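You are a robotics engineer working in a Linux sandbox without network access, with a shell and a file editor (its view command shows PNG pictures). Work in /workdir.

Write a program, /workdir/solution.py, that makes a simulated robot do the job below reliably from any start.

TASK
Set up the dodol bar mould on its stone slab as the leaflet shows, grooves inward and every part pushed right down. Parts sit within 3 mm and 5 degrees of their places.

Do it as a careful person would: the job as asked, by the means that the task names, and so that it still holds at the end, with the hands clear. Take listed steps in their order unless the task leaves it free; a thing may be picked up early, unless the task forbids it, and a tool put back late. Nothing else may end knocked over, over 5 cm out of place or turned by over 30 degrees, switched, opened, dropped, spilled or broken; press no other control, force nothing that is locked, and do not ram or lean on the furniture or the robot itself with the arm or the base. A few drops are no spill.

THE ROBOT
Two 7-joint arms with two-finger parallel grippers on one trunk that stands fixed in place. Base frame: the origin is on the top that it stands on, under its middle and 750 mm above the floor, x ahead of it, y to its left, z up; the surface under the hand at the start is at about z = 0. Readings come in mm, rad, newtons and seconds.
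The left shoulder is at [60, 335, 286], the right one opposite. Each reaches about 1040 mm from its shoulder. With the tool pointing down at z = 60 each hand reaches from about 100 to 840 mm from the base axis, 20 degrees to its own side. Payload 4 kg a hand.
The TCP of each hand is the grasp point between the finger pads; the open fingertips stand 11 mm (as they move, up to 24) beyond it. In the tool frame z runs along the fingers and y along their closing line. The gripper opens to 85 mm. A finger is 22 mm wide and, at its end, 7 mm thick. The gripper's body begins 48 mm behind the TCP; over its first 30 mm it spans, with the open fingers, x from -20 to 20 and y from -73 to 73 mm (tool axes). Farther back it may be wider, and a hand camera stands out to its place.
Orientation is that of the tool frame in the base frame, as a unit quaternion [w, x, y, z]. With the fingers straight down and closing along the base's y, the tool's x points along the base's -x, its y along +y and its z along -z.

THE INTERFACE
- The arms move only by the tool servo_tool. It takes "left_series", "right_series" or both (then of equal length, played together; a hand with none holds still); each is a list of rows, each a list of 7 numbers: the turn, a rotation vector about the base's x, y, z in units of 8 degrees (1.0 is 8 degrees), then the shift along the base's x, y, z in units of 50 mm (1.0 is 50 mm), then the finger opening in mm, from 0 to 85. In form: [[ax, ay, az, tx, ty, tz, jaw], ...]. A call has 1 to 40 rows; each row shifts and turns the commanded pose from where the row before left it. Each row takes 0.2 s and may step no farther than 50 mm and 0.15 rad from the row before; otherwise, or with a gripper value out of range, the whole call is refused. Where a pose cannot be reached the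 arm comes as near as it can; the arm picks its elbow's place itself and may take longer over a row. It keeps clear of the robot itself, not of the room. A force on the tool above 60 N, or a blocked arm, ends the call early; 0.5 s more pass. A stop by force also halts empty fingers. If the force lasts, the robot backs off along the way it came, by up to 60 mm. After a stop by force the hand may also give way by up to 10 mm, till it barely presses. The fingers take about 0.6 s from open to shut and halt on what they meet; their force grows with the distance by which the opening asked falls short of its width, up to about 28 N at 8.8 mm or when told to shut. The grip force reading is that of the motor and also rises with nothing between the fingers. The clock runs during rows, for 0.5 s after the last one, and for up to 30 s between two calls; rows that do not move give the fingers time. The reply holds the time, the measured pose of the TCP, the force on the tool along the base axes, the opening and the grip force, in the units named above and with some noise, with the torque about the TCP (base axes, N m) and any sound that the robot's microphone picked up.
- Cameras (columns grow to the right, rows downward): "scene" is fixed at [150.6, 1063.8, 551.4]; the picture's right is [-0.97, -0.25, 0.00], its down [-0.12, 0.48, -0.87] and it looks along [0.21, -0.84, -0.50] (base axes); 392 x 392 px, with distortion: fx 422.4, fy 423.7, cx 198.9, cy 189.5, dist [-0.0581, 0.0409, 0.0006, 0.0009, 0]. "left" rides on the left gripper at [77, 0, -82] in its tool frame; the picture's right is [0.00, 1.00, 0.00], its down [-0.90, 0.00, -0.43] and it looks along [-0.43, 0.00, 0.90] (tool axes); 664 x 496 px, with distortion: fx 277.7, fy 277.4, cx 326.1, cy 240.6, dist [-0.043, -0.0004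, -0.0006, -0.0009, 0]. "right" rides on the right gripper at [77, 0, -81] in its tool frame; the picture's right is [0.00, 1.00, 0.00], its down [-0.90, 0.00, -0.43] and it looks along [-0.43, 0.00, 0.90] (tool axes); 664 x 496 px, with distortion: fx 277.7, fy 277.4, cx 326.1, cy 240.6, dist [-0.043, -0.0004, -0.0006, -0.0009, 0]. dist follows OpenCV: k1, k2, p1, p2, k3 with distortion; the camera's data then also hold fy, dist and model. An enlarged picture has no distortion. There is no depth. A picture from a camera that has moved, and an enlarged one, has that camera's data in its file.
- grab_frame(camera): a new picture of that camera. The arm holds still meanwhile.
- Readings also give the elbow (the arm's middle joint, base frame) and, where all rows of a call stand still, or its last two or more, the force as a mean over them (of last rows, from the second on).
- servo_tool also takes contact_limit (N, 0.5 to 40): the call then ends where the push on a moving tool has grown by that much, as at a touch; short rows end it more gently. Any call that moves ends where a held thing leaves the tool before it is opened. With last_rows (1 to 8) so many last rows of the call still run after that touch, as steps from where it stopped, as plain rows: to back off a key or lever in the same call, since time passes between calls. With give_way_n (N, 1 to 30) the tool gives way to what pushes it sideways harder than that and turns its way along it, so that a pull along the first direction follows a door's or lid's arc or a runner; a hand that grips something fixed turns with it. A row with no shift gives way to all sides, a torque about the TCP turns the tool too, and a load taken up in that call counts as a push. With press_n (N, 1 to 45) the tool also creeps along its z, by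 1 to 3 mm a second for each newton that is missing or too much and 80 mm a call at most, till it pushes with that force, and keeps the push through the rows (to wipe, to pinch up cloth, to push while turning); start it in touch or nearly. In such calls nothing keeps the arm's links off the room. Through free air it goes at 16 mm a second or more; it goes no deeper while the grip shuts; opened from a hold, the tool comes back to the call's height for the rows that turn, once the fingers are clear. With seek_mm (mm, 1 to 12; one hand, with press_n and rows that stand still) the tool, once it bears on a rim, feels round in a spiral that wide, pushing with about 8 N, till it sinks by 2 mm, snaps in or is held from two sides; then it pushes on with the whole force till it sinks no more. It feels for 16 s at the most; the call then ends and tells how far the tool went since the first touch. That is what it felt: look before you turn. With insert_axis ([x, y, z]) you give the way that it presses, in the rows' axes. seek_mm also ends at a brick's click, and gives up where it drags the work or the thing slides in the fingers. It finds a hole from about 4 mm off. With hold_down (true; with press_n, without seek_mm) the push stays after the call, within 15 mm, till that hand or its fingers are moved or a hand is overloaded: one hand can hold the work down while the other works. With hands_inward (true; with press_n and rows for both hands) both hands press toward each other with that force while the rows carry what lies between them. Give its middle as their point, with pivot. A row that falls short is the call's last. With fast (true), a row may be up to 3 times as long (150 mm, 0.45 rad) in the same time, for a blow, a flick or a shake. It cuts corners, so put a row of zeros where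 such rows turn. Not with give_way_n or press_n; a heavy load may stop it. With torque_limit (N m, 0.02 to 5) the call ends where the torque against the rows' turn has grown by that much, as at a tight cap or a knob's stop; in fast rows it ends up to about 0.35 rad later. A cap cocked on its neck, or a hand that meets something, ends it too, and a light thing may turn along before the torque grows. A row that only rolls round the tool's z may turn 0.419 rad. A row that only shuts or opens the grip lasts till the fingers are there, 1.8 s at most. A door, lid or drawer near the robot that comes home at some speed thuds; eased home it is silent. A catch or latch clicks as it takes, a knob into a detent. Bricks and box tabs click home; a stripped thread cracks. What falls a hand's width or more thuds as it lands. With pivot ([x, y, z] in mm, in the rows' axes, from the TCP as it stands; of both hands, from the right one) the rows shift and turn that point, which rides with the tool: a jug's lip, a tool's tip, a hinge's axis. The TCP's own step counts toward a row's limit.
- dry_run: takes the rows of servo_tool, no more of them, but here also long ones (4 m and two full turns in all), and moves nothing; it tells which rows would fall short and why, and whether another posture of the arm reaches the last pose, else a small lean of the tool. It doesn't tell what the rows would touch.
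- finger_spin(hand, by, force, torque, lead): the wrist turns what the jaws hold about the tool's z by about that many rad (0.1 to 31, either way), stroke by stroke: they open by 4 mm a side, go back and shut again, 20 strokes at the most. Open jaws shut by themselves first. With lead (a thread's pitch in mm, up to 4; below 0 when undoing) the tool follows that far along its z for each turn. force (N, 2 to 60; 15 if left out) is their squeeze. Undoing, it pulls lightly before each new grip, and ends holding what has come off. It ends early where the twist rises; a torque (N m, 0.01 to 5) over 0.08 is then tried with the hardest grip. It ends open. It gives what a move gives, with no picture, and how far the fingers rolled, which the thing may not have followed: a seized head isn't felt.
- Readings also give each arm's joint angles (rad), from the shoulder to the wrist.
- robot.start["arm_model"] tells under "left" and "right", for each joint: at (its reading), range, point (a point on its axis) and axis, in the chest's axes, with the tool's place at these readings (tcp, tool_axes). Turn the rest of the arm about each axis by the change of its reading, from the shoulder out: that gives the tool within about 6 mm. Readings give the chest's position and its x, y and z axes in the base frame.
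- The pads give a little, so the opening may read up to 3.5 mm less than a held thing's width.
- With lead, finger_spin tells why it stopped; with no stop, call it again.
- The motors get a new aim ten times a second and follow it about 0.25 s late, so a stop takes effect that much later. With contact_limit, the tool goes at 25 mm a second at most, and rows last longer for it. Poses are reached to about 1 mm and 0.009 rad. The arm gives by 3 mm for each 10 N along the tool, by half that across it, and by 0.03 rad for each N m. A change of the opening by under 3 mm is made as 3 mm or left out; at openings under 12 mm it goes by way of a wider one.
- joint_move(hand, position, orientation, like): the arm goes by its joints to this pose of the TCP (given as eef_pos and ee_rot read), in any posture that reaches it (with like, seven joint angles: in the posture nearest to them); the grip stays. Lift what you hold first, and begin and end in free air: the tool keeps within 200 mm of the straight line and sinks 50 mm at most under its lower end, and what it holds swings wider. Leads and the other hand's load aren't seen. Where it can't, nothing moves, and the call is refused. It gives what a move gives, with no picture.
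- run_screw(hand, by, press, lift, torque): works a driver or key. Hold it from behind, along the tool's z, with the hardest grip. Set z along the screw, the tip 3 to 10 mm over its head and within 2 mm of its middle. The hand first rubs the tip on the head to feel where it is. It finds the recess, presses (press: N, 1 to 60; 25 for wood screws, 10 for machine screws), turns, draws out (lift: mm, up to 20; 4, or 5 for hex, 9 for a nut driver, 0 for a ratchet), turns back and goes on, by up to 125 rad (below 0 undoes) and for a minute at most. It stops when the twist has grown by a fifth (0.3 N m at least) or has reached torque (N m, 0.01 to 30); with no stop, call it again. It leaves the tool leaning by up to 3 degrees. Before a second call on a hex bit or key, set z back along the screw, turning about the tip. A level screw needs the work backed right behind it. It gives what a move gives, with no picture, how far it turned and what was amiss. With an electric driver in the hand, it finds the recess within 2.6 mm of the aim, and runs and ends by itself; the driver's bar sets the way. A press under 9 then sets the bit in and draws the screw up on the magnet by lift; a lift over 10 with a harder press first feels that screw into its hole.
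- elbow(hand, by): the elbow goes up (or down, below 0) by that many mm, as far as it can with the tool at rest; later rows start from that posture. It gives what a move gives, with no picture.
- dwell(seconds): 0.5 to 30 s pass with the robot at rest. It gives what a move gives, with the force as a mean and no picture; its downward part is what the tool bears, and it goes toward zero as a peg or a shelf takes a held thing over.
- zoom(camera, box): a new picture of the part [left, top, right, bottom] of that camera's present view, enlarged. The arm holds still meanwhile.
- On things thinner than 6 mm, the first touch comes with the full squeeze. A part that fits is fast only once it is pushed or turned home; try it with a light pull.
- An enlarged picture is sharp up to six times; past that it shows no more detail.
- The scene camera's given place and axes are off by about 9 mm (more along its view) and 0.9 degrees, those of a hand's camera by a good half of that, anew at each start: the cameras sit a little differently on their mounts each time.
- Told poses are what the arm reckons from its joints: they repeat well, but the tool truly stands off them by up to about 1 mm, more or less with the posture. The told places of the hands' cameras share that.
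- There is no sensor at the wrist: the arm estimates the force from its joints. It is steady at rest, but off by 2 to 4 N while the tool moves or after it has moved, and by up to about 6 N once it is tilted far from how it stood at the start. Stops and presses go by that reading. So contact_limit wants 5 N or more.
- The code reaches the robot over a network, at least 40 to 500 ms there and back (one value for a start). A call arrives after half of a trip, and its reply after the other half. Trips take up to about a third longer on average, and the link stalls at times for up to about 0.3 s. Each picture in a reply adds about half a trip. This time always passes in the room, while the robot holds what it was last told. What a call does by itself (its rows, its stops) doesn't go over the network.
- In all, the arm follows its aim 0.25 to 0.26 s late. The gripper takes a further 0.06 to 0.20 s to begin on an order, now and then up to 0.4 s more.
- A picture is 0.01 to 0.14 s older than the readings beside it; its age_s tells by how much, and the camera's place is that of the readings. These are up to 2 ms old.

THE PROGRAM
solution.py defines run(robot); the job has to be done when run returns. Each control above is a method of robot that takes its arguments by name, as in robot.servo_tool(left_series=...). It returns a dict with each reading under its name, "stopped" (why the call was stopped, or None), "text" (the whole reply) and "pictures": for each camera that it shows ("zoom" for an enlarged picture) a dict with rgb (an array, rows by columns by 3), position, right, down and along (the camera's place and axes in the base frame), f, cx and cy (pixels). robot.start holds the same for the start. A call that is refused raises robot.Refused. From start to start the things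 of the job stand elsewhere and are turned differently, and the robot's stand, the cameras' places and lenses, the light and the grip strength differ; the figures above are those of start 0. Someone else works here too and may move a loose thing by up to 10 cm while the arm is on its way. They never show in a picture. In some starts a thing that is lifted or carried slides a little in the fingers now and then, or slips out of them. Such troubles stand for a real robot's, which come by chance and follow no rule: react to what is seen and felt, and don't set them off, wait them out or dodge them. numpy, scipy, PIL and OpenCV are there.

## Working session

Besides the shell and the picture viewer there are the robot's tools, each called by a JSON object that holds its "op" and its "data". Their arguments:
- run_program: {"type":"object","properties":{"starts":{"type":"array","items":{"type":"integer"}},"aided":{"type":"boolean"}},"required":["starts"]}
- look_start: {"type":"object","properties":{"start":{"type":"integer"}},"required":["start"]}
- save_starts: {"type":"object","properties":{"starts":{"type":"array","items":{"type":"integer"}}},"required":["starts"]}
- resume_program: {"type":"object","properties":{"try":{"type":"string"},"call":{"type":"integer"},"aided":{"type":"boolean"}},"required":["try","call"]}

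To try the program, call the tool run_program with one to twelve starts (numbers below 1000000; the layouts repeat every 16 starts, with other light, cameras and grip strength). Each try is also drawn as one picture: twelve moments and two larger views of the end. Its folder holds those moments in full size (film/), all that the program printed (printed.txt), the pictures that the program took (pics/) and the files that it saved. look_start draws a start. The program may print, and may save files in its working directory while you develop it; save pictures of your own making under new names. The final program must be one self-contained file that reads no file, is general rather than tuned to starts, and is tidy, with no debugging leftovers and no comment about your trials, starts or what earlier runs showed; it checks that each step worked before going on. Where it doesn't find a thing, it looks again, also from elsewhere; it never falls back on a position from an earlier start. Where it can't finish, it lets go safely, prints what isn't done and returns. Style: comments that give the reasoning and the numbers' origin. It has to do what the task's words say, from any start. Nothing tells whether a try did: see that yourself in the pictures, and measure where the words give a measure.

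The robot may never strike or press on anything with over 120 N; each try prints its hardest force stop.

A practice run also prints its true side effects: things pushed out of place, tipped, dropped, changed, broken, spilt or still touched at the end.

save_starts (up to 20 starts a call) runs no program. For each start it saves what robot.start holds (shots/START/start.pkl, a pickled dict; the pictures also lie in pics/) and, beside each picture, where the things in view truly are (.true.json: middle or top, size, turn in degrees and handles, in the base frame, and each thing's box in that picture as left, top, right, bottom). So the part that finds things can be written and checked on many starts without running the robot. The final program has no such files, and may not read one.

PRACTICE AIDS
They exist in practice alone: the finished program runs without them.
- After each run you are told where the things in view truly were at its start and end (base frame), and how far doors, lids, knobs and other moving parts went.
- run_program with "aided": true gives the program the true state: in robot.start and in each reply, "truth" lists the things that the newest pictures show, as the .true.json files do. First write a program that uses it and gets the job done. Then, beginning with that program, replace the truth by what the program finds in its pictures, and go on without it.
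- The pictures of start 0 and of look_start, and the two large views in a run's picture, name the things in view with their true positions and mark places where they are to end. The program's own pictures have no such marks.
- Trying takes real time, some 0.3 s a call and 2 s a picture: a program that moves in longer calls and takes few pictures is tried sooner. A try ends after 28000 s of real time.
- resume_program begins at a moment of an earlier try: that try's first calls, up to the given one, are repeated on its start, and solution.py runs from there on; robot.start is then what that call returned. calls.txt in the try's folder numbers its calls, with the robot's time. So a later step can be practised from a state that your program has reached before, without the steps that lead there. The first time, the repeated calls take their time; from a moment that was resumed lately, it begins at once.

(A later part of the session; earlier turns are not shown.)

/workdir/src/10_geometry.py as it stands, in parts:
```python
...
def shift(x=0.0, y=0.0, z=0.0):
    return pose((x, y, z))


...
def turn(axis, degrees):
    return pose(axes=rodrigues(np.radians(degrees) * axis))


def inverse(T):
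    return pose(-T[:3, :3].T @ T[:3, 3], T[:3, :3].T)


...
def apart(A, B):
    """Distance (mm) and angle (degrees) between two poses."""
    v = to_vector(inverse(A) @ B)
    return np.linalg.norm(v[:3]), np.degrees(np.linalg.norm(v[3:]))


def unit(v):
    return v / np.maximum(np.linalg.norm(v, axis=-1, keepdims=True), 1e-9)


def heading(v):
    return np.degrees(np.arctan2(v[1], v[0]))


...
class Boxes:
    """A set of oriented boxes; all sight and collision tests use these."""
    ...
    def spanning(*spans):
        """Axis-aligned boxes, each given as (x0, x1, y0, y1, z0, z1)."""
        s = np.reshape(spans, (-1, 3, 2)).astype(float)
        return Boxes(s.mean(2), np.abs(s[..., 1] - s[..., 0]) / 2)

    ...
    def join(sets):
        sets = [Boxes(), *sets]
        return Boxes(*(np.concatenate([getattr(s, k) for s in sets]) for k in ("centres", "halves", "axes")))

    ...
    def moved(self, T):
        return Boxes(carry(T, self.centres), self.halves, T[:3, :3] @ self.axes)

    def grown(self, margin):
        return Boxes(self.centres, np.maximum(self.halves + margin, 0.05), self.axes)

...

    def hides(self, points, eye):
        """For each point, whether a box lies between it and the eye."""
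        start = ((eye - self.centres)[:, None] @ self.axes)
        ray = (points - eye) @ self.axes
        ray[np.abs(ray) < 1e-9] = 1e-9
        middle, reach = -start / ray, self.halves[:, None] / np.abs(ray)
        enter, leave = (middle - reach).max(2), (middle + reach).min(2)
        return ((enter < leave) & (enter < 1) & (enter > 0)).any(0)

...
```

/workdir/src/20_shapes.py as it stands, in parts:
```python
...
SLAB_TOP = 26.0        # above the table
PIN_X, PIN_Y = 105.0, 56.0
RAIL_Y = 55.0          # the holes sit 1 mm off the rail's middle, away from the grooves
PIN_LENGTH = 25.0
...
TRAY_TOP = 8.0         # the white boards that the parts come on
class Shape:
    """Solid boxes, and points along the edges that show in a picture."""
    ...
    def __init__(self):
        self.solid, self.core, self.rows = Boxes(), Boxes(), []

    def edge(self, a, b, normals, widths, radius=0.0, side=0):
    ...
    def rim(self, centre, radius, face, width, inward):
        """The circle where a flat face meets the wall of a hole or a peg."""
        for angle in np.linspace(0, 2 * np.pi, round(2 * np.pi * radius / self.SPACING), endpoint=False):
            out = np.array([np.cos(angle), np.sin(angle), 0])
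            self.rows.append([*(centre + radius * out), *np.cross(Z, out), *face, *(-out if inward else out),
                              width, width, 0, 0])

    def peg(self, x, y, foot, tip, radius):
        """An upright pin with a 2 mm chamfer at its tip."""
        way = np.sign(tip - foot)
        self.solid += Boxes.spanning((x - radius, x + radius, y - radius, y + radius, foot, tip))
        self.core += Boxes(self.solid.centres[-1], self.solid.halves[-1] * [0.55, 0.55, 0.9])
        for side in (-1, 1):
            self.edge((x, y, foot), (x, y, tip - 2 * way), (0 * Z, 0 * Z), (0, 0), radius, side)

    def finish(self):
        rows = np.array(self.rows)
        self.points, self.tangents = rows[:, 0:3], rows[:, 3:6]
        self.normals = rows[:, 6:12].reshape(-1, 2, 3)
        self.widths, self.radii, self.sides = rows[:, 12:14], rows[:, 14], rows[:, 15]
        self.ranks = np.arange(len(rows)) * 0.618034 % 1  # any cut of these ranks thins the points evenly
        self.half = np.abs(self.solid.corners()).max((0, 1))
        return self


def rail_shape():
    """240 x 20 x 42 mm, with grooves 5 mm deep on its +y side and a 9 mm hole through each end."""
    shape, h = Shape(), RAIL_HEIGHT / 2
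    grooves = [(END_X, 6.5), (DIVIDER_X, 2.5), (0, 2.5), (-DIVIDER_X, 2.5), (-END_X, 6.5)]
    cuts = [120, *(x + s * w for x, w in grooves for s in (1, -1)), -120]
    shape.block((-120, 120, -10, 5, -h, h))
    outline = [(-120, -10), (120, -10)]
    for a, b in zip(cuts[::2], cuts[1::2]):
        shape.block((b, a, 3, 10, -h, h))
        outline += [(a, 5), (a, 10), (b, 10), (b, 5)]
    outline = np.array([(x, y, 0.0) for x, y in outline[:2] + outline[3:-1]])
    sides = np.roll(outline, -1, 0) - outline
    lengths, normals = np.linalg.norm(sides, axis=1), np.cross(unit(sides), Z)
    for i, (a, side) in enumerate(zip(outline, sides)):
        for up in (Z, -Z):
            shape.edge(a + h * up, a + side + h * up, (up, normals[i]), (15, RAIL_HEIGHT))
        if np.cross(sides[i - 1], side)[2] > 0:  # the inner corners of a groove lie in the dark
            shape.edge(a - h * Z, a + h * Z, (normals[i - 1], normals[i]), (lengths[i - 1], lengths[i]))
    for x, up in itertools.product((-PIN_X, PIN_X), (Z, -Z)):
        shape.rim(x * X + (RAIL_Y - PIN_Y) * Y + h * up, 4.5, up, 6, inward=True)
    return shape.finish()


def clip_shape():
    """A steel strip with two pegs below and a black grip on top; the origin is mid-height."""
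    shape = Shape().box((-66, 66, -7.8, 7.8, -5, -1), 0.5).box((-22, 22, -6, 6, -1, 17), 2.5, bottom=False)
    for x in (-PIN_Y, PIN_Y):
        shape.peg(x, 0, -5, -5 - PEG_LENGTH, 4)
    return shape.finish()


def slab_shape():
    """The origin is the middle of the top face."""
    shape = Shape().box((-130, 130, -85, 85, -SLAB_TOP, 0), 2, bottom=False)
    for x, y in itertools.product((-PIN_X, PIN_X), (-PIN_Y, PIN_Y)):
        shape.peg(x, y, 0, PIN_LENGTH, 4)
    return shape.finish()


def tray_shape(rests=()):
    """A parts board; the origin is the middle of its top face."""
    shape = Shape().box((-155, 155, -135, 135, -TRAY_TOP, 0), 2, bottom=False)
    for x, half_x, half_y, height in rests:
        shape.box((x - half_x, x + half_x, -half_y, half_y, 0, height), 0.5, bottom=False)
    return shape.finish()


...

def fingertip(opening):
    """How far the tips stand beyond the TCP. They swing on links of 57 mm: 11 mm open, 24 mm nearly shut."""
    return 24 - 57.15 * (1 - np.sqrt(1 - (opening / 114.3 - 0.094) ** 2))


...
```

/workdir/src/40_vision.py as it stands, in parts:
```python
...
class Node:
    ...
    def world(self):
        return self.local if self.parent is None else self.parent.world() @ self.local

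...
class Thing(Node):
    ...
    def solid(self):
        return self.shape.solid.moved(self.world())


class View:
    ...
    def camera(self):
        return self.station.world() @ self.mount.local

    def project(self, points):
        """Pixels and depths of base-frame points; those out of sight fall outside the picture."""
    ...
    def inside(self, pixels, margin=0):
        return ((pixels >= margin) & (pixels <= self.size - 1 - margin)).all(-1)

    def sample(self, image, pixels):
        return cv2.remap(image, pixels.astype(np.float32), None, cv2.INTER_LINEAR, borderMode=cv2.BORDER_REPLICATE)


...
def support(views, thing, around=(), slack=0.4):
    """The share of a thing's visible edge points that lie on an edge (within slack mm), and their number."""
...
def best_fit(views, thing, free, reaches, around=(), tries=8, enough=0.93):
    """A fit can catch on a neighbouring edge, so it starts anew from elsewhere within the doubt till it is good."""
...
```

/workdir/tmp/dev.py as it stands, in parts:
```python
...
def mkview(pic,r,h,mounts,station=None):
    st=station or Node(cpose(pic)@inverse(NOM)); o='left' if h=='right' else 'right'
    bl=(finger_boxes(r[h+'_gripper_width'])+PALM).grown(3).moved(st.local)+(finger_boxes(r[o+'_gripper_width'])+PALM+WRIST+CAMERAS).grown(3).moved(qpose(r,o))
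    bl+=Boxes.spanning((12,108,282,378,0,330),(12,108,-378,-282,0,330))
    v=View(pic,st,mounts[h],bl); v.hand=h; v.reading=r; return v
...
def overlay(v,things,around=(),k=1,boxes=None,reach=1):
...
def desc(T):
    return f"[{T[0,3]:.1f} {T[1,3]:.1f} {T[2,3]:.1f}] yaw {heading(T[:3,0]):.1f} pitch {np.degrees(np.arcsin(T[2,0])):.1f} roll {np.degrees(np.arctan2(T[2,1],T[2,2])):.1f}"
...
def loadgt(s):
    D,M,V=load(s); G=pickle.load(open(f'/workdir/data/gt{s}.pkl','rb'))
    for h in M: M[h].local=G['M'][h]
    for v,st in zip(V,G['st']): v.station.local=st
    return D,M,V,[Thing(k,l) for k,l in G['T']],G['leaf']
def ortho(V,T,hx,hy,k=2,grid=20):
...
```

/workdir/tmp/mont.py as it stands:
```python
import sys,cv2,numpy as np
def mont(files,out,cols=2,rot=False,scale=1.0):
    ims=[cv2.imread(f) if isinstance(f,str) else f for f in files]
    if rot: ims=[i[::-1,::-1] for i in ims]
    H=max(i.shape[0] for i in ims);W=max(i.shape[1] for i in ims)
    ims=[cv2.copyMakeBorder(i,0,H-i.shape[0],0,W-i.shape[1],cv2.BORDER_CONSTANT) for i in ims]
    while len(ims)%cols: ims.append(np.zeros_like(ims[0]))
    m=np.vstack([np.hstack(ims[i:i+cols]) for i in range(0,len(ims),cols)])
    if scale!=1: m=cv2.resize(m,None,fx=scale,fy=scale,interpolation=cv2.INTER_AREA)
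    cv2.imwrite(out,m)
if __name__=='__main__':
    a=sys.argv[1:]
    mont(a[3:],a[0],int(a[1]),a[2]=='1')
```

View /workdir/tmp/a.png

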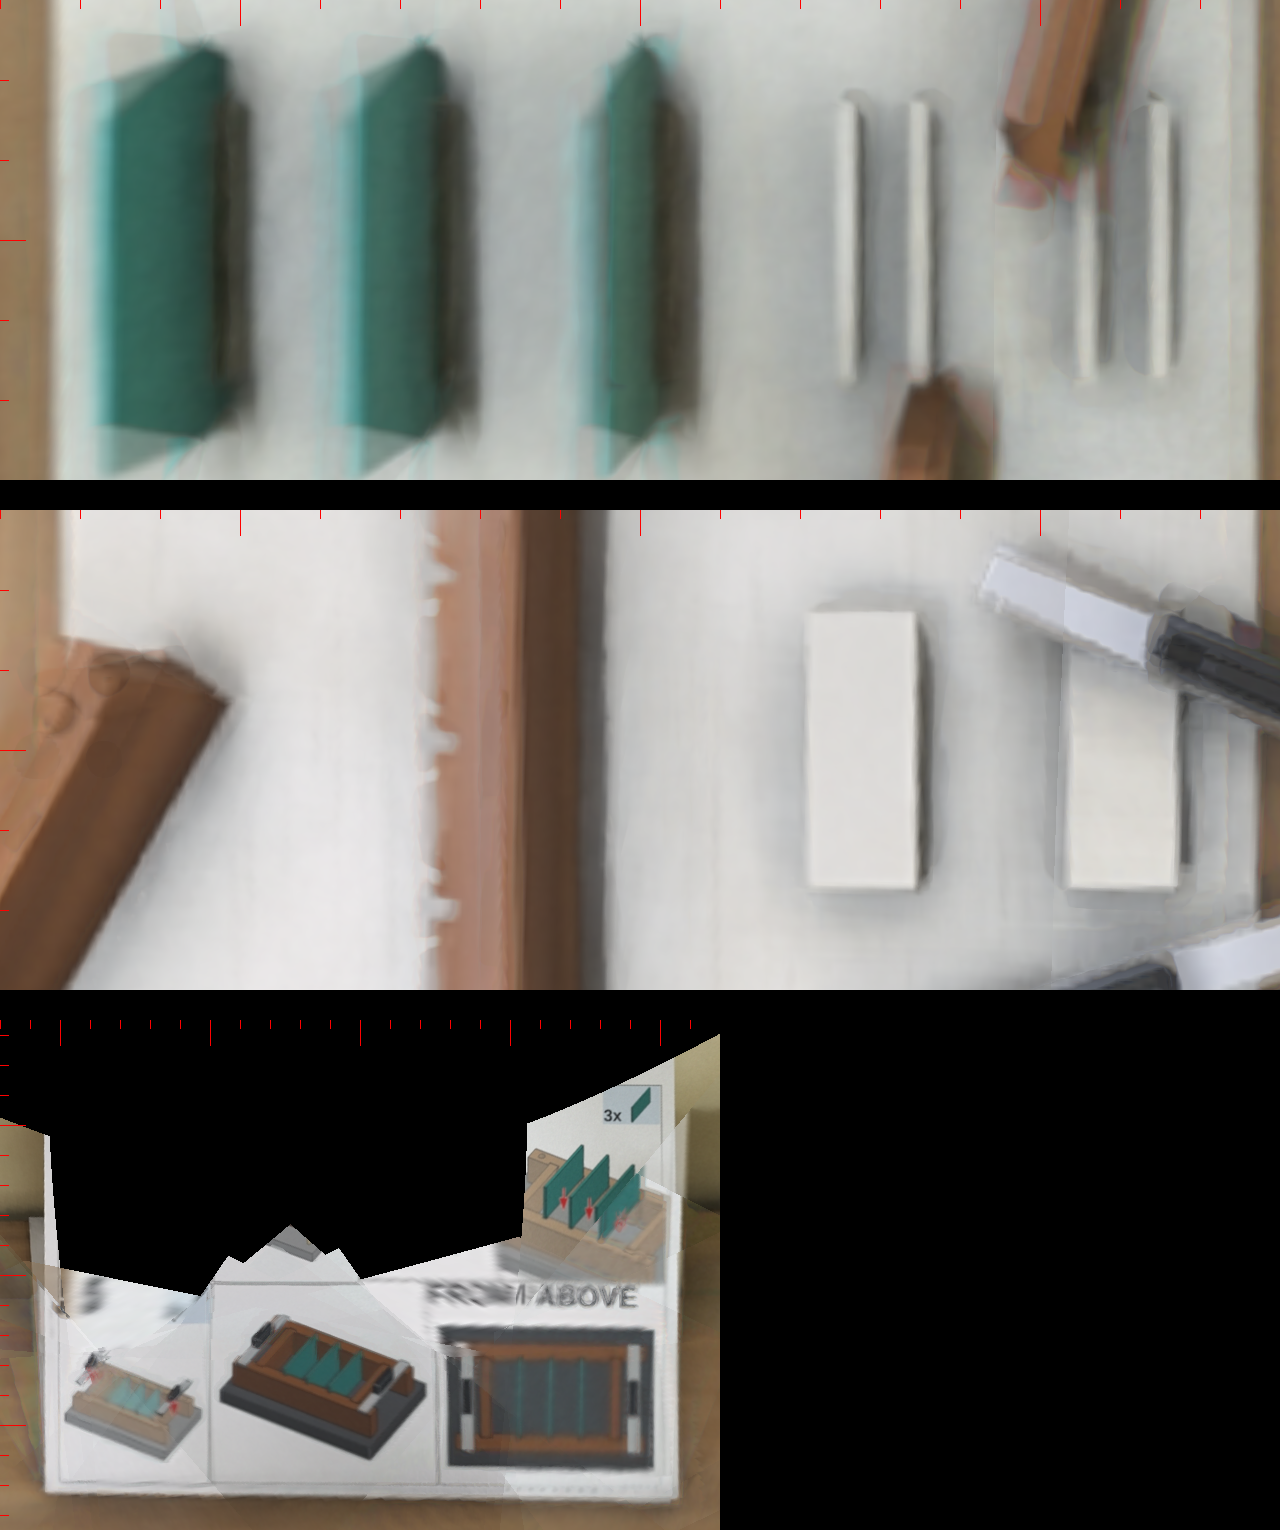

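```bash
cd /workdir && cat > tmp/t7.py <<'E'
exec(open('/workdir/tmp/dev.py').read())
SHAPES['leaflet']=Shape().box((-210,210,0,2,0,300),0).finish()
for s in (7,0,5,12,3,14):
    D,M,V,T,leaf=loadgt(s)
    L=Thing('leaflet',shift(leaf['centre'][0],leaf['centre'][1],0)@turn(Z,leaf['yaw'])@shift(0,-96,0)@turn(X,-30))
    sc=best_fit(V,L,{L:(3,3,3,4,1,1)},(10,6,3,1.5),T)
    print(s,sc,desc(L.local),leaf['centre'],leaf['yaw'])
    if s==7: mont([ortho(V,L.local@turn(X,90)@shift(0,160),240,180,1.5),overlay(V[0],[L],T)],'tmp/a.png')
E
python tmp/t7.py
```

```text
7 0.9579439 [542.2 -152.4 5.4] yaw -91.6 pitch 0.2 roll -30.0 [639.0, -154.0, 133.0] -91.0
0 0.95766425 [540.6 272.4 6.2] yaw -92.0 pitch 0.1 roll -30.0 [637.0, 269.0, 133.0] -92.0
5 0.9939394 [492.1 -49.5 5.9] yaw -88.3 pitch -0.1 roll -30.1 [588.0, -48.0, 133.0] -88.0
12 0.9912854 [492.5 -43.6 6.4] yaw -90.3 pitch 0.2 roll -30.0 [588.0, -44.0, 133.0] -90.0
3 0.9911728 [532.9 -212.6 4.4] yaw -90.1 pitch -0.0 roll -29.7 [630.0, -213.0, 133.0] -90.0
14 0.9924433 [540.5 -3.6 5.3] yaw -89.5 pitch 0.0 roll -29.9 [637.0, -3.0, 133.0] -90.0
```

View /workdir/tmp/a.png

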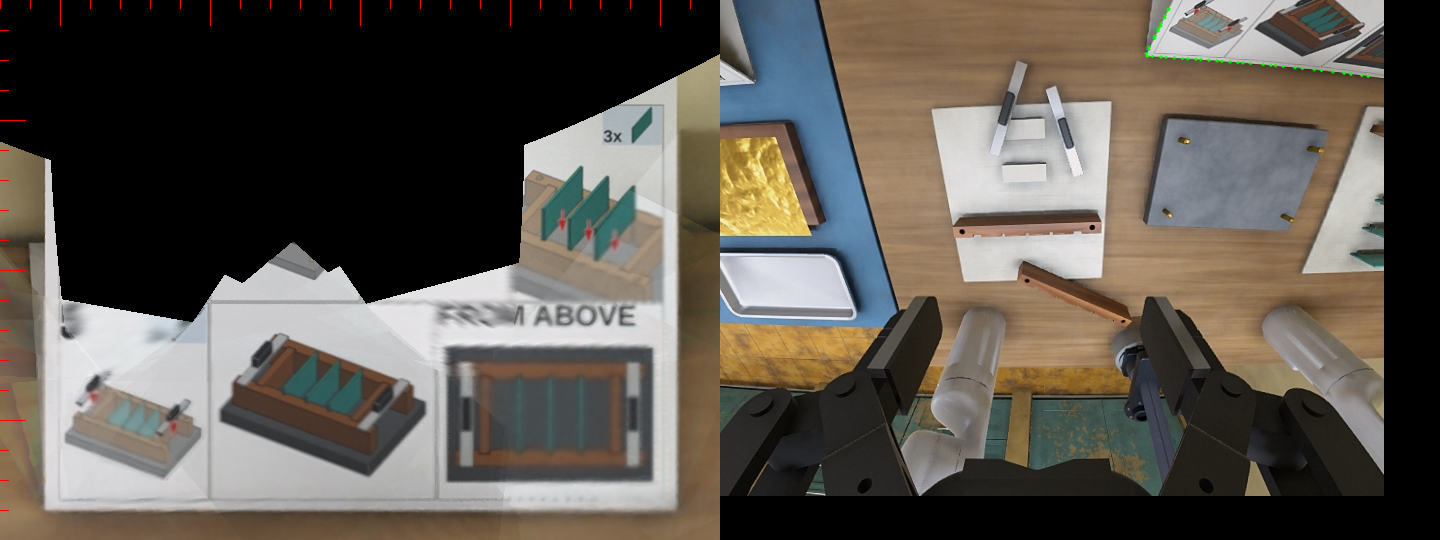

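```bash
cd /workdir && python - <<'E'
s=open('src/20_shapes.py').read()
s=s.replace('''        self.solid, self.core, self.rows = Boxes(), Boxes(), []
''','''        self.solid, self.core, self.rows, self.skins = Boxes(), Boxes(), [], []
''')
s=s.replace('''    def finish(self):
''','''    def skin(self, colour, span, spacing):
        """Points on the faces of a box, each with its face's normal times the area that it stands for."""
        box, points, patches = Boxes.spanning(span), [], []
        middle, half = box.centres[0], box.halves[0]
        for (k, i, j), side in itertools.product(((0, 1, 2), (1, 0, 2), (2, 0, 1)), (-1, 1)):
            area = 4 * half[i] * half[j]
            count = int(np.ceil(np.sqrt(area) / spacing * 4))
            p = np.full((count, 3), side * half[k])
            p[:, i] = ((np.arange(count) + 0.5) / count * 2 - 1) * half[i]
            p[:, j] = (((np.arange(count) + 1) * 0.618034 % 1) * 2 - 1) * half[j]
            points += list(middle + p)
            patches += [side * area / max(count, 1) * np.eye(3)[k]] * count
        self.skins.append((colour, np.array(points), np.array(patches)))
        return self

    def finish(self):
''')
s=s.replace('''        shape.rim(x * X + (RAIL_Y - PIN_Y) * Y + h * up, 4.5, up, 6, inward=True)
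    return shape.finish()''','''        shape.rim(x * X + (RAIL_Y - PIN_Y) * Y + h * up, 4.5, up, 6, inward=True)
    return shape.skin("wood", (-120, 120, -10, 10, -h, h), 12).finish()


def board_shape(thickness, height, colour):
    span = (-49.5, 49.5, -thickness / 2, thickness / 2, -height / 2, height / 2)
    return Shape().box(span, 0.8).skin(colour, span, 10).finish()''')
s=s.replace('''    shape = Shape().box((-66, 66, -7.8, 7.8, -5, -1), 0.5).box((-22, 22, -6, 6, -1, 17), 2.5, bottom=False)
''','''    strip, grip = (-66, 66, -7.8, 7.8, -5, -1), (-22, 22, -6, 6, -1, 17)
    shape = Shape().box(strip, 0.5).box(grip, 2.5, bottom=False).skin("black", grip, 6)
''')
s=s.replace('''        shape.peg(x, y, 0, PIN_LENGTH, 4)
    return shape.finish()''','''        shape.peg(x, y, 0, PIN_LENGTH, 4)
    return shape.skin("stone", (-130, 130, -85, 85, 0, 0), 8).finish()''')
a=s.index('def tray_shape'); b=s.index('def fingertip')
s=s[:a]+'''def tray_shape():
    """A parts board; the origin is the middle of its top face."""
    shape = Shape().box((-155, 155, -135, 135, -TRAY_TOP, 0), 2, bottom=False)
    return shape.skin("white", (-155, 155, -135, 135, 0, 0), 10).finish()


SHAPES = {
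    "rail": rail_shape(),
    "end board": board_shape(12, 42, "wood"),
    "divider": board_shape(4, 52, "teal"),
    "clip": clip_shape(),
    "slab": slab_shape(),
    "tray": tray_shape(),
    "leaflet": Shape().box((-210, 210, 0, 2, 0, 300), 0).skin("other", (-210, 210, 0, 0, 0, 300), 10).finish(),
}
# What stands on the parts boards: two rests for the clips, and pairs of fins for dividers and end boards.
RESTS = Boxes.spanning(*((x - 14, x + 14, -35, 35, 0, 14) for x in (55, 120)))
FINS = Boxes.spanning(*((x + s * gap, x + s * (gap + 4), -35, 35, 0, 11) for s in (-1, 1)
                        for x, gap in ((-110, 2.8), (-55, 2.8), (0, 2.8), (60.5, 6.8), (121, 6.8))))
# Things that can only slide and turn on the table: their pose at x = y = 0 with no turn.
STANDING = {"slab": shift(z=SLAB_TOP), "tray": shift(z=TRAY_TOP), "leaflet": shift(z=5.5) @ turn(X, -30)}


'''+s[b:]
open('src/20_shapes.py','w').write(s)
E
cat > src/50_search.py <<'E'
# ---------------------------------------------------------------------------
# Finding: a thing is where its outline covers its own colour in all pictures.
# ---------------------------------------------------------------------------
def ramp(values, zero, one):
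    return np.clip((values - zero) / (one - zero), 0, 1)


def tints(rgb):
    """Redness, yellowness and brightness, as logarithms, so that shade and colour cast only add to them."""
    r, g, b = np.moveaxis(np.log(rgb + 8), -1, 0)
    return np.stack([r - g - 0.37 * (g - b), g - b, g])  # 0.37: the slope along which the table's grain varies


def table_tints(view):
    """The table's tints in this picture, which stand for its colour cast, or None if too little of it shows."""
    spots = np.stack(np.meshgrid(np.arange(60, 500, 10), np.arange(-700, 700, 10), 0), -1).reshape(-1, 3)
    pixels = view.project(spots)[0]
    red, yellow, bright = tints(view.sample(view.smooth, pixels[None])[0])
    wooden = view.inside(pixels) & (abs(red - 0.105) < 0.06) & (abs(yellow - 0.29) < 0.13) & (bright > 4.2)
    return np.median([red[wooden], yellow[wooden], bright[wooden]], 1) if wooden.sum() > 150 else None


def colour_maps(view, table):
    """How well each pixel fits each material, from -100 to 100. The bounds lie midway between the materials."""
    red, yellow, bright = tints(view.smooth) - table[:, None, None].astype(np.float32)
    not_blue = ramp(yellow, -0.55, -0.45)
    grey = ramp(red, -0.03, -0.07) * ramp(red, -0.26, -0.2) * ramp(yellow, -0.04, -0.12) * not_blue
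    pale = bright + 2 * (yellow + 0.28)  # the boards are a warm white, the stone a cool grey
    wood = ramp(red, 0.03, 0.07)
    maps = {
        "wood": wood,
        "teal": ramp(red, -0.17, -0.25) * not_blue,
        "black": grey * ramp(bright, -0.05, -0.3),
        "stone": grey * ramp(pale, 0.35, 0.2) * ramp(bright, -0.55, -0.35),
        "white": grey * ramp(pale, 0.1, 0.3),
        "other": np.maximum(wood, ramp(yellow, -0.1, -0.18)),
    }
    return {name: (200 * share - 100).astype(np.int8) for name, share in maps.items()}


def cover(view, boxes):
    """The pixels that the boxes cover."""
    mask = np.zeros(view.rgb.shape[:2], np.uint8)
    corners, along = boxes.corners(), np.linspace(0, 1, 7)[:, None]
    ends = np.array([(i, i | bit) for i in range(8) for bit in (1, 2, 4) if not i & bit])
    frames = corners[:, ends[:, 0], None] * (1 - along) + corners[:, ends[:, 1], None] * along
    for pixels, depth in zip(*view.project(frames.reshape(-1, 84, 3))):
        if (depth > 20).sum() > 2:
            cv2.fillConvexPoly(mask, cv2.convexHull(pixels[depth > 20].round().astype(np.int32)), 1)
    return mask > 0


class Search:
    """A hunt for one kind of thing among the pixels that no known thing accounts for."""

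    def __init__(self, kind, views, known):
        self.kind, self.dice = kind, np.random.default_rng(0)
        self.colour, self.points, self.patches = SHAPES[kind].skins[0]
        self.views, self.maps = views, []
        # Parts can lie on the slab and the boards, and before the leaflet, so these don't hide them.
        hiding = Boxes.join(t.solid().grown(2) for t in known if t.kind not in STANDING or kind in STANDING)
        for view in views:
            self.maps.append(np.pad(np.where(cover(view, hiding + view.blockers), 0, view.colours[self.colour]), 1))

    def votes(self, i, points):
        view = self.views[i]
        pixels = np.clip(view.project(points)[0] + 1.5, 0, view.size + 1).astype(int)
        return self.maps[i][pixels[..., 1], pixels[..., 0]]

    def seeds(self, spots):
        """The spots that show the colour in most pictures that see them."""
        votes = np.array([self.votes(i, spots) for i in range(len(self.views))], np.float32)
        seen = (votes != 0).sum(0)
        return spots[(seen >= min(3, len(self.views))) & (votes.sum(0) > 40 * seen)]

    def score(self, poses):
        """For each pose, the area (mm^2) of its own colour that it covers in all pictures, less that of any other."""
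        places, turned = poses[:, :3, 3], poses[:, :3, :3].transpose(0, 2, 1)
        points, patches, total = places[:, None] + self.points @ turned, self.patches @ turned, np.zeros(len(poses))
        for i, view in enumerate(self.views):
            near = np.nonzero(view.inside(view.project(places)[0], -150))[0]
            shown = (patches[near] @ unit(view.camera()[:3, 3] - places[near])[..., None])[..., 0]
            n, p = np.nonzero(shown > 0)
            total += np.bincount(near[n], shown[n, p] * self.votes(i, points[near[n], p]), len(poses))
        return total / 100

    def scatter(self, seeds, count):
        """Random poses about the seeds; parts mostly stand or lie on a long face."""
        angles = self.dice.uniform(-180, 180, (count, 3))
        poses = np.tile(np.eye(4), (count, 1, 1))
        poses[:, :3, 3] = seeds[self.dice.integers(len(seeds), size=count)]
        if self.kind in STANDING:
            poses[:, 2, 3], angles[:, 1:] = 0, 0
        else:
            resting = np.arange(count) % 5 > 0
            angles[resting, 1:] = angles[resting, 1:].round(-1) % 20 * [0, 9]
        poses[:, :3, :3] = Rotation.from_euler("ZYX", angles, degrees=True).as_matrix()
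        return poses @ STANDING.get(self.kind, np.eye(4))

    def shaken(self, poses, size):
        """Each pose shifted by about size mm, and turned so that its edges move as far."""
        count, half = len(poses), SHAPES[self.kind].half
        size = size * self.dice.uniform(0.2, 1.3, (count, 1))
        steps, turns = self.dice.normal(size=(2, count, 3)) * size * (self.dice.random((2, count, 3)) < 0.6)
        poses = poses.copy()
        if self.kind in STANDING:
            poses[:, :2, 3] += steps[:, :2]
            poses[:, :3, :3] = Rotation.from_rotvec(turns * Z / half[0]).as_matrix() @ poses[:, :3, :3]
        else:
            levers = np.array([max(half[1:]), half[0], half[0]])
            poses[:, :3, :3] = poses[:, :3, :3] @ Rotation.from_rotvec(turns / levers).as_matrix()
            poses[:, :3, 3] += steps
            poses[:, 2, 3] = np.maximum(poses[:, 2, 3], np.abs(poses[:, 2, :3]) @ np.abs(self.points).max(0) - 2)
        return poses

    def best(self, seeds):
        """Breed poses: the best of each round are shaken, ever more gently, to give the next."""
        poses = self.scatter(seeds, 900)
        scores = self.score(poses)
        for size in np.geomspace(0.17, 0.015, 14) * np.abs(self.points).max() + 1:
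            keep = np.argsort(-scores)[:16]
            young = self.shaken(np.repeat(poses[keep], 10, 0), size)
            poses, scores = np.r_[poses[keep], young], np.r_[scores[keep], self.score(young)]
        return poses[scores.argmax()]


def lookalikes(kind, T):
    """The poses that the coloured outline can't tell from T, though the edges can."""
    if kind == "rail":
        return [T, T @ turn(Z, 180)]
    if kind == "clip":
        grip = shift(z=8)
        return [T @ grip @ turn(X, angle) @ inverse(grip) for angle in (0, 90, 180, 270)]
    return [T]


def find(kind, views, known, spots, tries=4):
    """Find one more thing of a kind about the spots. Returns None if the pictures show none."""
    search = Search(kind, views, known)
    seeds = search.seeds(spots)
    taken = Boxes.join(t.solid().grown(10 if t.kind == "leaflet" else 3) for t in known if kind not in STANDING)
    seeds = seeds[~taken.hold(seeds)]
    doubt = (5, 5, 5, 0.5, 0.5, 2) if kind in STANDING else (3, 3, 3, 6, 2, 2)
    found = []
    for _ in range(tries):
        if len(seeds) < 2:
            break
        guess = search.best(seeds)
        for T in lookalikes(kind, guess):
            thing = Thing(kind, T)
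            found.append((best_fit(views, thing, {thing: doubt}, (5, 3, 1.5, 1), known, 3, 0.85), thing))
        share, thing = max(found, key=lambda f: f[0])
        if share > 0.8:
            return thing
        seeds = seeds[~Thing(kind, guess).solid().grown(6).hold(seeds) | (search.dice.random(len(seeds)) < 0.2)]
    share, thing = max(found, key=lambda f: f[0], default=(0, None))
    return thing if share > 0.65 else None


E
python - <<'E'
s=open('/workdir/src/10_geometry.py').read()
s=s.replace('''    def hides(self''','''    def hold(self, points):
        """For each point, whether it lies in a box."""
        return (np.abs((points - self.centres[:, None]) @ self.axes) < self.halves[:, None]).all(2).any(0)

    def hides(self''')
open('/workdir/src/10_geometry.py','w').write(s)
E
cat >> tmp/dev.py <<'E'
def colourise(V):
    last={}
    for v in V:
        t=table_tints(v); last[v.hand]=t if t is not None else last[v.hand]; v.colours=colour_maps(v,last[v.hand])
def symdiff(kind,A,B):
    S={'rail':[np.eye(4),turn(Y,180)],'clip':[np.eye(4),turn(Z,180)],'leaflet':[np.eye(4)],'slab':[np.eye(4),turn(Z,180)],'tray':[np.eye(4),turn(Z,180)]}.get(kind,[np.eye(4),turn(X,180),turn(Y,180),turn(Z,180)])
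    return min((apart(A@s,B) for s in S),key=lambda d:d[0]+d[1])
E
cat > tmp/t8.py <<'E'
exec(open('/workdir/tmp/dev.py').read())
for s in map(int,sys.argv[1:]):
    D,M,V,T,leaf=loadgt(s); t0=time.time(); colourise(V)
    T.append(Thing('leaflet',shift(leaf['centre'][0],leaf['centre'][1],0)@turn(Z,leaf['yaw'])@shift(0,-96,0)@STANDING['leaflet']))
    sy=[t for t in T if t.kind=='slab'][0].local[1,3]
    spots=np.random.default_rng(0).uniform((0,sy-600,0),(680,sy+580,80),(120000,3))
    known=[]; out=[]
    for k in ['slab','leaflet','tray','tray','rail','rail','end board','end board','divider','divider','divider','clip','clip']:
        t1=time.time(); sp=spots if k not in STANDING else spots[:8000]
        if k=='leaflet': sp=sp[sp[:,0]>450]
        t=find(k,V,known,sp)
        if t is None: out.append(f'{k} NONE'); continue
        d=min((symdiff(k,t.local,g.local) for g in T if g.kind==k),key=lambda d:d[0]+d[1]); sc=support(V,t,known)[0]; known.append(t)
        if d[0]>2 or d[1]>2 or sc<.8 or time.time()-t1>1.5: out.append(f'{k} {d[0]:.1f} {d[1]:.1f} sup {sc:.2f} t {time.time()-t1:.1f}')
    print(s,'%.1fs'%(time.time()-t0),out,flush=True)
E
export OMP_NUM_THREADS=1 OPENBLAS_NUM_THREADS=1; (python tmp/t8.py 0 1 2 3 4 5 6 7 > tmp/o1 2>&1 & python tmp/t8.py 8 9 10 11 12 13 14 15 > tmp/o2 2>&1; wait; cat tmp/o1 tmp/o2)
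```

```text
0 33.4s ['leaflet 0.9 0.2 sup 0.82 t 2.2', 'rail 0.1 0.7 sup 0.91 t 1.9', 'clip NONE', 'clip NONE']
1 39.7s ['leaflet 2.4 0.5 sup 0.98 t 1.8', 'rail 0.0 0.0 sup 0.93 t 2.2', 'rail 0.1 0.0 sup 0.95 t 2.2', 'clip NONE', 'clip NONE']
2 35.4s ['leaflet 1.1 0.6 sup 0.95 t 1.6', 'tray 0.0 0.0 sup 0.94 t 1.5', 'rail 0.1 0.1 sup 0.93 t 1.8', 'rail 0.1 0.0 sup 0.89 t 1.9', 'divider 3.2 0.9 sup 0.97 t 0.9', 'clip NONE', 'clip NONE']
3 30.2s ['leaflet 1.6 0.2 sup 1.00 t 1.5', 'rail 0.0 0.0 sup 0.95 t 1.5', 'end board 2.2 7.6 sup 0.87 t 0.8', 'divider 4.7 2.2 sup 0.94 t 0.9', 'clip NONE', 'clip NONE']
4 25.8s ['rail 143.2 13.0 sup 0.90 t 1.5', 'divider 5.0 1.7 sup 0.95 t 0.8', 'clip NONE', 'clip NONE']
5 28.2s ['rail 0.1 0.1 sup 0.95 t 1.6', 'divider 1.4 2.5 sup 0.91 t 0.6', 'clip NONE', 'clip NONE']
6 27.3s ['rail 0.0 0.0 sup 0.91 t 1.5', 'divider 1.4 2.7 sup 0.96 t 0.7', 'clip NONE', 'clip NONE']
7 20.9s ['rail 0.2 0.1 sup 0.94 t 1.8', 'rail 0.1 0.0 sup 0.95 t 1.8', 'divider 4.5 2.9 sup 0.94 t 0.6', 'clip 0.2 0.6 sup 0.91 t 5.9', 'clip 0.2 1.6 sup 0.92 t 2.5']
8 37.0s ['leaflet 1.0 0.5 sup 0.98 t 1.6', 'rail 0.0 0.0 sup 0.93 t 1.8', 'rail 0.0 0.0 sup 0.95 t 2.0', 'divider 4.5 2.1 sup 0.95 t 1.0', 'divider 2.9 0.8 sup 0.98 t 0.8', 'clip NONE', 'clip NONE']
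9 44.5s ['leaflet 2.1 0.4 sup 0.96 t 2.4', 'tray 0.0 0.0 sup 0.93 t 1.6', 'tray 0.0 0.0 sup 0.92 t 3.9', 'rail 0.1 0.1 sup 0.97 t 2.2', 'rail 0.0 0.0 sup 0.97 t 2.3', 'end board 0.1 0.2 sup 0.84 t 1.7', 'divider 4.2 1.9 sup 0.97 t 1.2', 'clip NONE', 'clip NONE']
10 35.9s ['leaflet 1.6 0.5 sup 0.98 t 1.7', 'rail 0.1 0.0 sup 0.93 t 1.9', 'rail 0.0 0.0 sup 0.94 t 2.0', 'end board 0.1 0.2 sup 0.81 t 3.3', 'clip NONE', 'clip NONE']
11 33.7s ['rail 0.0 0.0 sup 0.97 t 2.1', 'rail 0.0 0.0 sup 0.97 t 1.8', 'divider 3.7 1.4 sup 0.95 t 0.8', 'clip NONE', 'clip NONE']
12 27.6s ['leaflet 1.2 0.4 sup 0.99 t 1.6', 'tray 0.0 0.0 sup 0.81 t 1.7', 'divider 4.2 3.7 sup 0.97 t 0.7', 'clip NONE', 'clip NONE']
13 24.3s ['leaflet 2.3 0.0 sup 0.96 t 1.0', 'rail 0.1 0.1 sup 0.97 t 1.5', 'divider 2.6 5.6 sup 0.89 t 0.8', 'divider 3.1 1.2 sup 0.93 t 0.7', 'clip NONE', 'clip NONE']
14 31.5s ['end board 7.4 20.0 sup 0.69 t 3.1', 'divider 4.0 3.2 sup 0.94 t 0.7', 'divider 4.5 1.3 sup 0.95 t 0.6', 'clip NONE', 'clip NONE']
15 53.2s ['slab NONE', 'leaflet 0.4 0.3 sup 0.99 t 3.3', 'tray NONE', 'rail 0.1 0.0 sup 0.95 t 1.7', 'rail NONE', 'end board NONE', 'end board NONE', 'divider 4.4 2.7 sup 0.95 t 0.9', 'clip NONE', 'clip NONE']
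```

```bash
cd /workdir && cat > tmp/t9.py <<'E'
exec(open('/workdir/tmp/dev.py').read())
def cm(v):
    c={k:(m.astype(np.float32)+100)[...,None]/200 for k,m in v.colours.items()}
    im=c['wood']*[0,0,255]+c['teal']*[0,255,0]+c['black']*[255,0,255]+c['stone']*[200,90,0]+c['white']*[200,200,200]
    return np.clip(im,0,255).astype(np.uint8)[:330]
ims=[]
for s,idx in ((15,(0,1,4)),(4,(1,4,12))):
    D,M,V,T,leaf=loadgt(s); colourise(V)
    ims+=[V[i].rgb[:330,:,::-1] for i in idx]+[cm(V[i]) for i in idx]
    print([None if table_tints(v) is None else table_tints(v).round(2).tolist() for v in V[:5]])
mont(ims,'tmp/a.png',3,False,.75)
E
python tmp/t9.py
```

```text
[[0.07000000029802322, 0.36000001430511475, 4.960000038146973], [0.12999999523162842, 0.3100000023841858, 4.849999904632568], [0.10999999940395355, 0.27000001072883606, 4.579999923706055], [0.11999999731779099, 0.20999999344348907, 4.880000114440918], [0.07000000029802322, 0.36000001430511475, 4.940000057220459]]
[[0.11999999731779099, 0.33000001311302185, 4.829999923706055], [0.11999999731779099, 0.3199999928474426, 4.739999771118164], [0.11999999731779099, 0.3199999928474426, 4.980000019073486], [0.11999999731779099, 0.3100000023841858, 5.0], [0.11999999731779099, 0.3400000035762787, 4.920000076293945]]
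```

View /workdir/tmp/a.png

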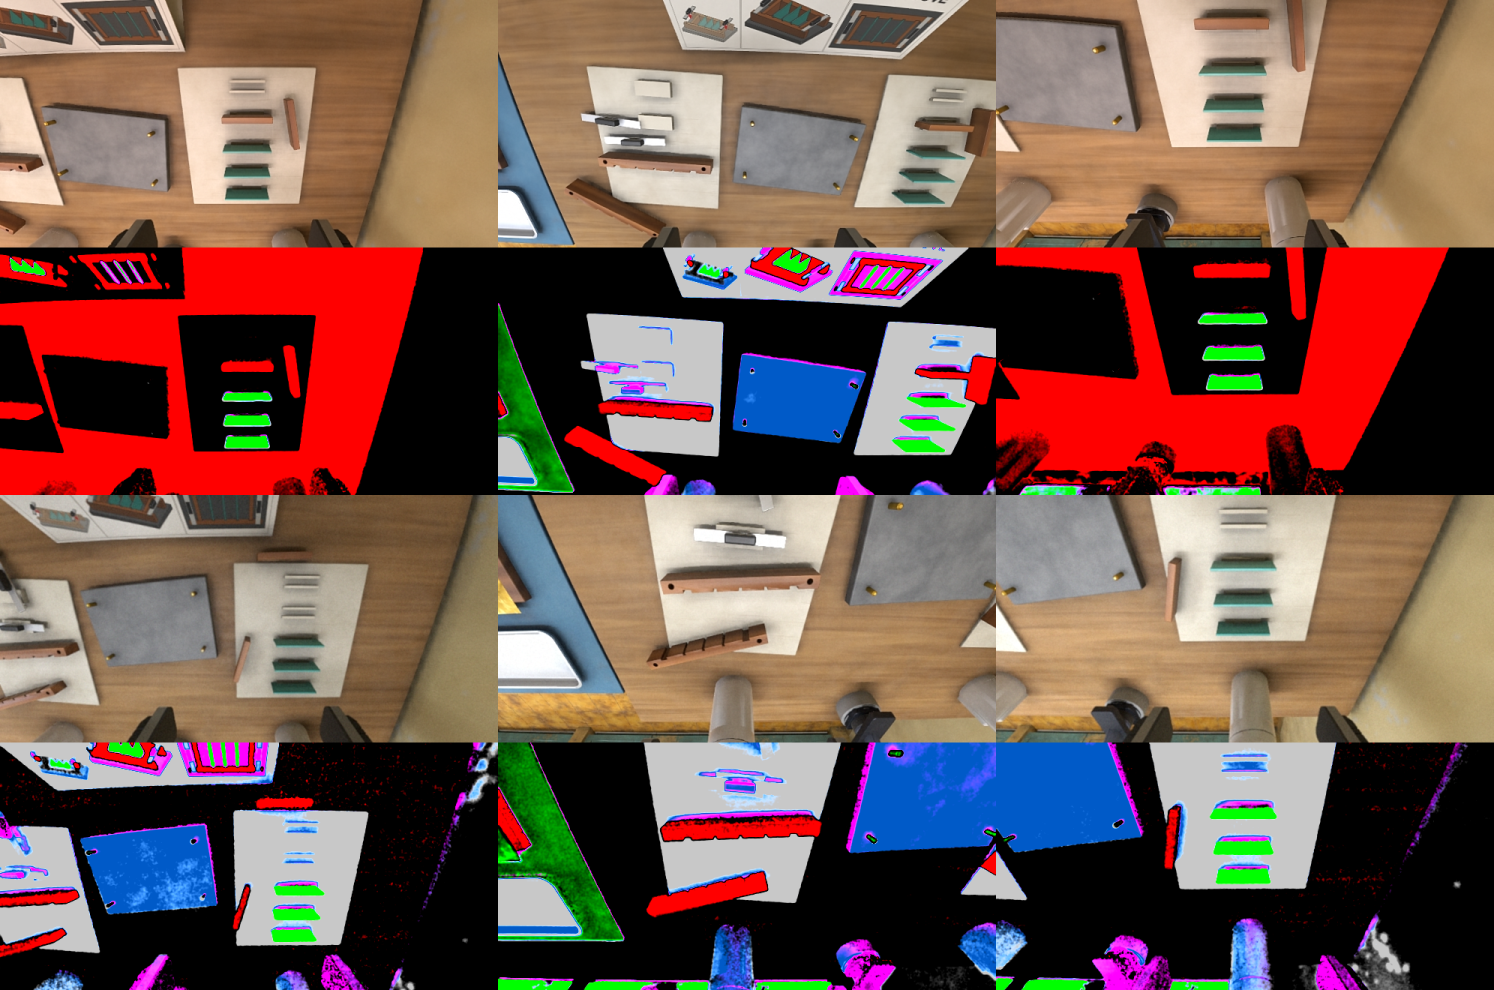

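```bash
cd /workdir && python - <<'E'
s=open('src/50_search.py').read()
a=s.index('def table_tints'); b=s.index('def colour_maps')
s=s[:a]+'''def table_tints(view, span):
    """The table's tints between two values of y, which stand for the picture's colour cast; None if too little shows."""
    spots = np.stack(np.meshgrid(np.arange(60, 500, 10), np.arange(*span, 10), 0), -1).reshape(-1, 3)
    pixels = view.project(spots)[0]
    red, yellow, bright = tints(view.sample(view.smooth, pixels[None])[0])
    wooden = view.inside(pixels) & (red > 0.02) & (yellow > 0.16) & (bright > 4.2)
    return np.median([red[wooden], yellow[wooden], bright[wooden]], 1) if wooden.sum() > 120 else None


'''+s[b:]
s=s.replace('''    not_blue = ramp(yellow, -0.55, -0.45)
''','''    not_blue = ramp(yellow, -0.5, -0.42)
''')
s=s.replace('''        hiding = Boxes.join(t.solid().grown(2) for t in known if t.kind not in STANDING or kind in STANDING)
''','''        hiding = Boxes.join(t.solid().grown(2) for t in known if t.kind in PARTS or kind in STANDING)
        if self.colour == "black":  # but the slab's flanks and the leaflet's print are as dark as a clip's grip
            hiding += Boxes.join(DARK[t.kind].moved(t.world()) for t in known if t.kind in DARK)
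''')
open('src/50_search.py','w').write(s)
s=open('src/20_shapes.py').read()
a=s.index('SHAPES = {'); b=s.index('# Things that can only')
s=s[:a]+'''def stand_shape(spans):
    """What stands on a parts board, in the board's frame."""
    shape = Shape()
    for span in spans:
        shape.box(span, 0.5, bottom=False)
    return shape.finish()


SHAPES = {
    "rail": rail_shape(),
    "end board": board_shape(12, 42, "wood"),
    "divider": board_shape(4, 52, "teal"),
    "clip": clip_shape(),
    "slab": slab_shape(),
    "tray": tray_shape(),
    "rests": stand_shape((x - 14, x + 14, -35, 35, 0, 14) for x in (55, 120)),
    "fins": stand_shape((x + s * gap, x + s * (gap + 4), -35, 35, 0, 11) for s in (-1, 1)
                        for x, gap in ((-110, 2.8), (-55, 2.8), (0, 2.8), (60.5, 6.8), (121, 6.8))),
    "leaflet": Shape().box((-210, 210, 0, 2, 0, 300), 0).skin("other", (-210, 210, 0, 0, 0, 300), 10).finish(),
}
PARTS = {"rail": 2, "end board": 2, "divider": 3, "clip": 2}  # in the leaflet's order
DARK = {"leaflet": SHAPES["leaflet"].solid,
        "slab": Boxes.spanning(*((s * 129, s * 132, -87, 87, -SLAB_TOP, 1) for s in (-1, 1)),
                               *((-132, 132, s * 84, s * 87, -SLAB_TOP, 1) for s in (-1, 1)))}
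'''+s[b:]
open('src/20_shapes.py','w').write(s)
s=open('tmp/dev.py').read()
s=s.replace("bl+=Boxes.spanning((12,108,282,378,0,330),(12,108,-378,-282,0,330))","bl+=Boxes.spanning((12,108,282,378,0,330),(12,108,-378,-282,0,330),(-30,85,-55,55,0,600))")
s=s.replace("def colourise(V):","def colourise(V,sy=0):").replace("t=table_tints(v);","t=table_tints(v,(sy-500,sy+500));")
open('tmp/dev.py','w').write(s)
s=open('tmp/t8.py').read()
s=s.replace("t0=time.time(); colourise(V)","t0=time.time(); colourise(V,[t for t in T if t.kind=='slab'][0].local[1,3])")
s=s.replace("        if d[0]>2 or","""        if k=='tray':
            c=[Thing(kk,turn(Z,a),t) for kk in('rests','fins') for a in(0,180)]; ss=[support(V,x,known,.6)[0] for x in c]; known.append(c[np.argmax(ss)]); out.append(f'{known[-1].kind}{heading(known[-1].world()[:3,0]):.0f} {np.sort(ss)[-2:]}')
        if k=='leaflet': continue
        if d[0]>2 or""").replace(" or time.time()-t1>1.5"," or time.time()-t1>3").replace("sup {sc:.2f}","sup {sc:.2f} {t.local[:3,3].round()}")
open('tmp/t8.py','w').write(s)
E
cat > tmp/all8.sh <<'E'
export OMP_NUM_THREADS=1 OPENBLAS_NUM_THREADS=1
python $1 0 1 2 3 4 5 6 7 > tmp/o1 2>&1 & python $1 8 9 10 11 12 13 14 15 > tmp/o2 2>&1; wait; cat tmp/o1 tmp/o2
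E
bash tmp/all8.sh tmp/t8.py
```

```text
0 31.5s ['rests-0 [0.27 0.83]', 'fins-9 [0.66 0.73]', 'clip NONE']
1 20.0s ['fins1 [0.64 0.75]', 'rests-1 [0.48 0.66]', 'end board 0.6 7.9 sup 0.83 [ 368. -437.   30.] t 1.3']
2 24.4s ['fins-0 [0.66 0.74]', 'rests-10 [0.37 0.81]', 'clip 937.5 54.1 sup 0.70 [ 643. -645.    6.] t 7.8']
3 30.8s ['rests-9 [0.29 0.97]', 'fins-0 [0.7 0.8]', 'clip 0.1 0.7 sup 0.92 [468.  12.  24.] t 7.6', 'clip 571.1 28.8 sup 0.71 [ 365. -549.   -1.] t 9.3']
4 32.4s ['fins0 [0.7  0.83]', 'rests-4 [0.45 0.72]', 'divider 0.7 2.2 sup 0.93 [ 290. -312.   34.] t 1.0', 'clip 0.1 0.5 sup 0.92 [385. 313.  26.] t 5.7', 'clip 0.4 1.3 sup 0.91 [481. 295.  24.] t 12.0']
5 31.6s ['rests-3 [0.39 0.77]', 'fins0 [0.57 0.68]', 'end board 0.4 2.3 sup 0.94 [ 372. -368.   29.] t 1.2', 'divider 1.9 2.7 sup 0.97 [ 312. -368.   34.] t 1.1', 'clip 0.1 3.8 sup 0.91 [456. 334.  21.] t 3.1', 'clip 0.0 0.6 sup 0.90 [353. 256.  27.] t 12.0']
6 30.1s ['rests12 [0.39 0.78]', 'fins-4 [0.64 0.73]', 'divider 2.4 1.8 sup 0.98 [ 348. -522.   34.] t 1.2', 'clip 2.8 4.0 sup 0.87 [494. 194.  19.] t 3.2', 'clip 1024.7 96.8 sup 0.68 [ 635. -837.    5.] t 13.0']
7 28.6s ['rests2 [0.37 0.87]', 'fins1 [0.65 0.77]', 'clip 0.2 0.7 sup 0.91 [444. 169.  21.] t 3.3', 'clip 0.3 0.5 sup 0.91 [476. 254.  24.] t 6.1']
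8 24.1s ['fins-3 [0.7  0.76]', 'rests-8 [0.5  0.68]', 'divider 1.0 2.0 sup 0.98 [ 293. -401.   34.] t 0.9', 'clip 0.0 3.8 sup 0.92 [449. 268.  25.] t 5.2', 'clip 678.4 16.3 sup 0.88 [ 356. -395.    1.] t 2.4']
9 24.0s ['fins0 [0.7  0.79]', 'rests-8 [0.45 0.79]', 'tray 0.0 0.0 sup 0.92 [344. 301.   7.] t 5.4', 'clip 0.5 2.8 sup 0.89 [509. 373.  20.] t 2.3']
10 27.2s ['rests-9 [0.33 0.91]', 'fins-0 [0.67 0.78]', 'rail 0.0 0.0 sup 0.94 [298. 211.  29.] t 8.2', 'end board 1.3 3.7 sup 0.81 [ 510. -363.   21.] t 2.1', 'clip 0.9 9.0 sup 0.91 [379. 119.  15.] t 2.7', 'clip 0.8 2.2 sup 0.82 [460. 282.  21.] t 2.9']
11 18.1s ['rests7 [0.46 0.65]', 'fins5 [0.67 0.78]']
12 24.2s ['rests-1 [0.4  0.79]', 'fins1 [0.61 0.7 ]', 'clip 620.0 12.2 sup 0.94 [ 248. -383.    6.] t 5.4']
13 36.8s ['rests-4 [0.34 0.7 ]', 'fins4 [0.64 0.67]', 'divider 3.7 1.7 sup 0.96 [ 351. -324.   33.] t 1.0', 'clip 3.3 6.4 sup 0.82 [379. 312.  22.] t 8.7', 'clip 4.6 10.0 sup 0.80 [466. 285.  21.] t 12.4']
14 25.1s ['fins-1 [0.67 0.72]', 'rests7 [0.52 0.6 ]', 'end board 401.2 49.4 sup 0.78 [585.  34.  42.] t 4.1', 'divider 1.4 2.0 sup 0.96 [ 352. -348.   37.] t 0.7']
15 34.0s ['rests-4 [0.33 0.93]', 'fins0 [0.67 0.75]', 'clip 2.7 163.1 sup 0.74 [366. 443.  25.] t 13.0']
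```

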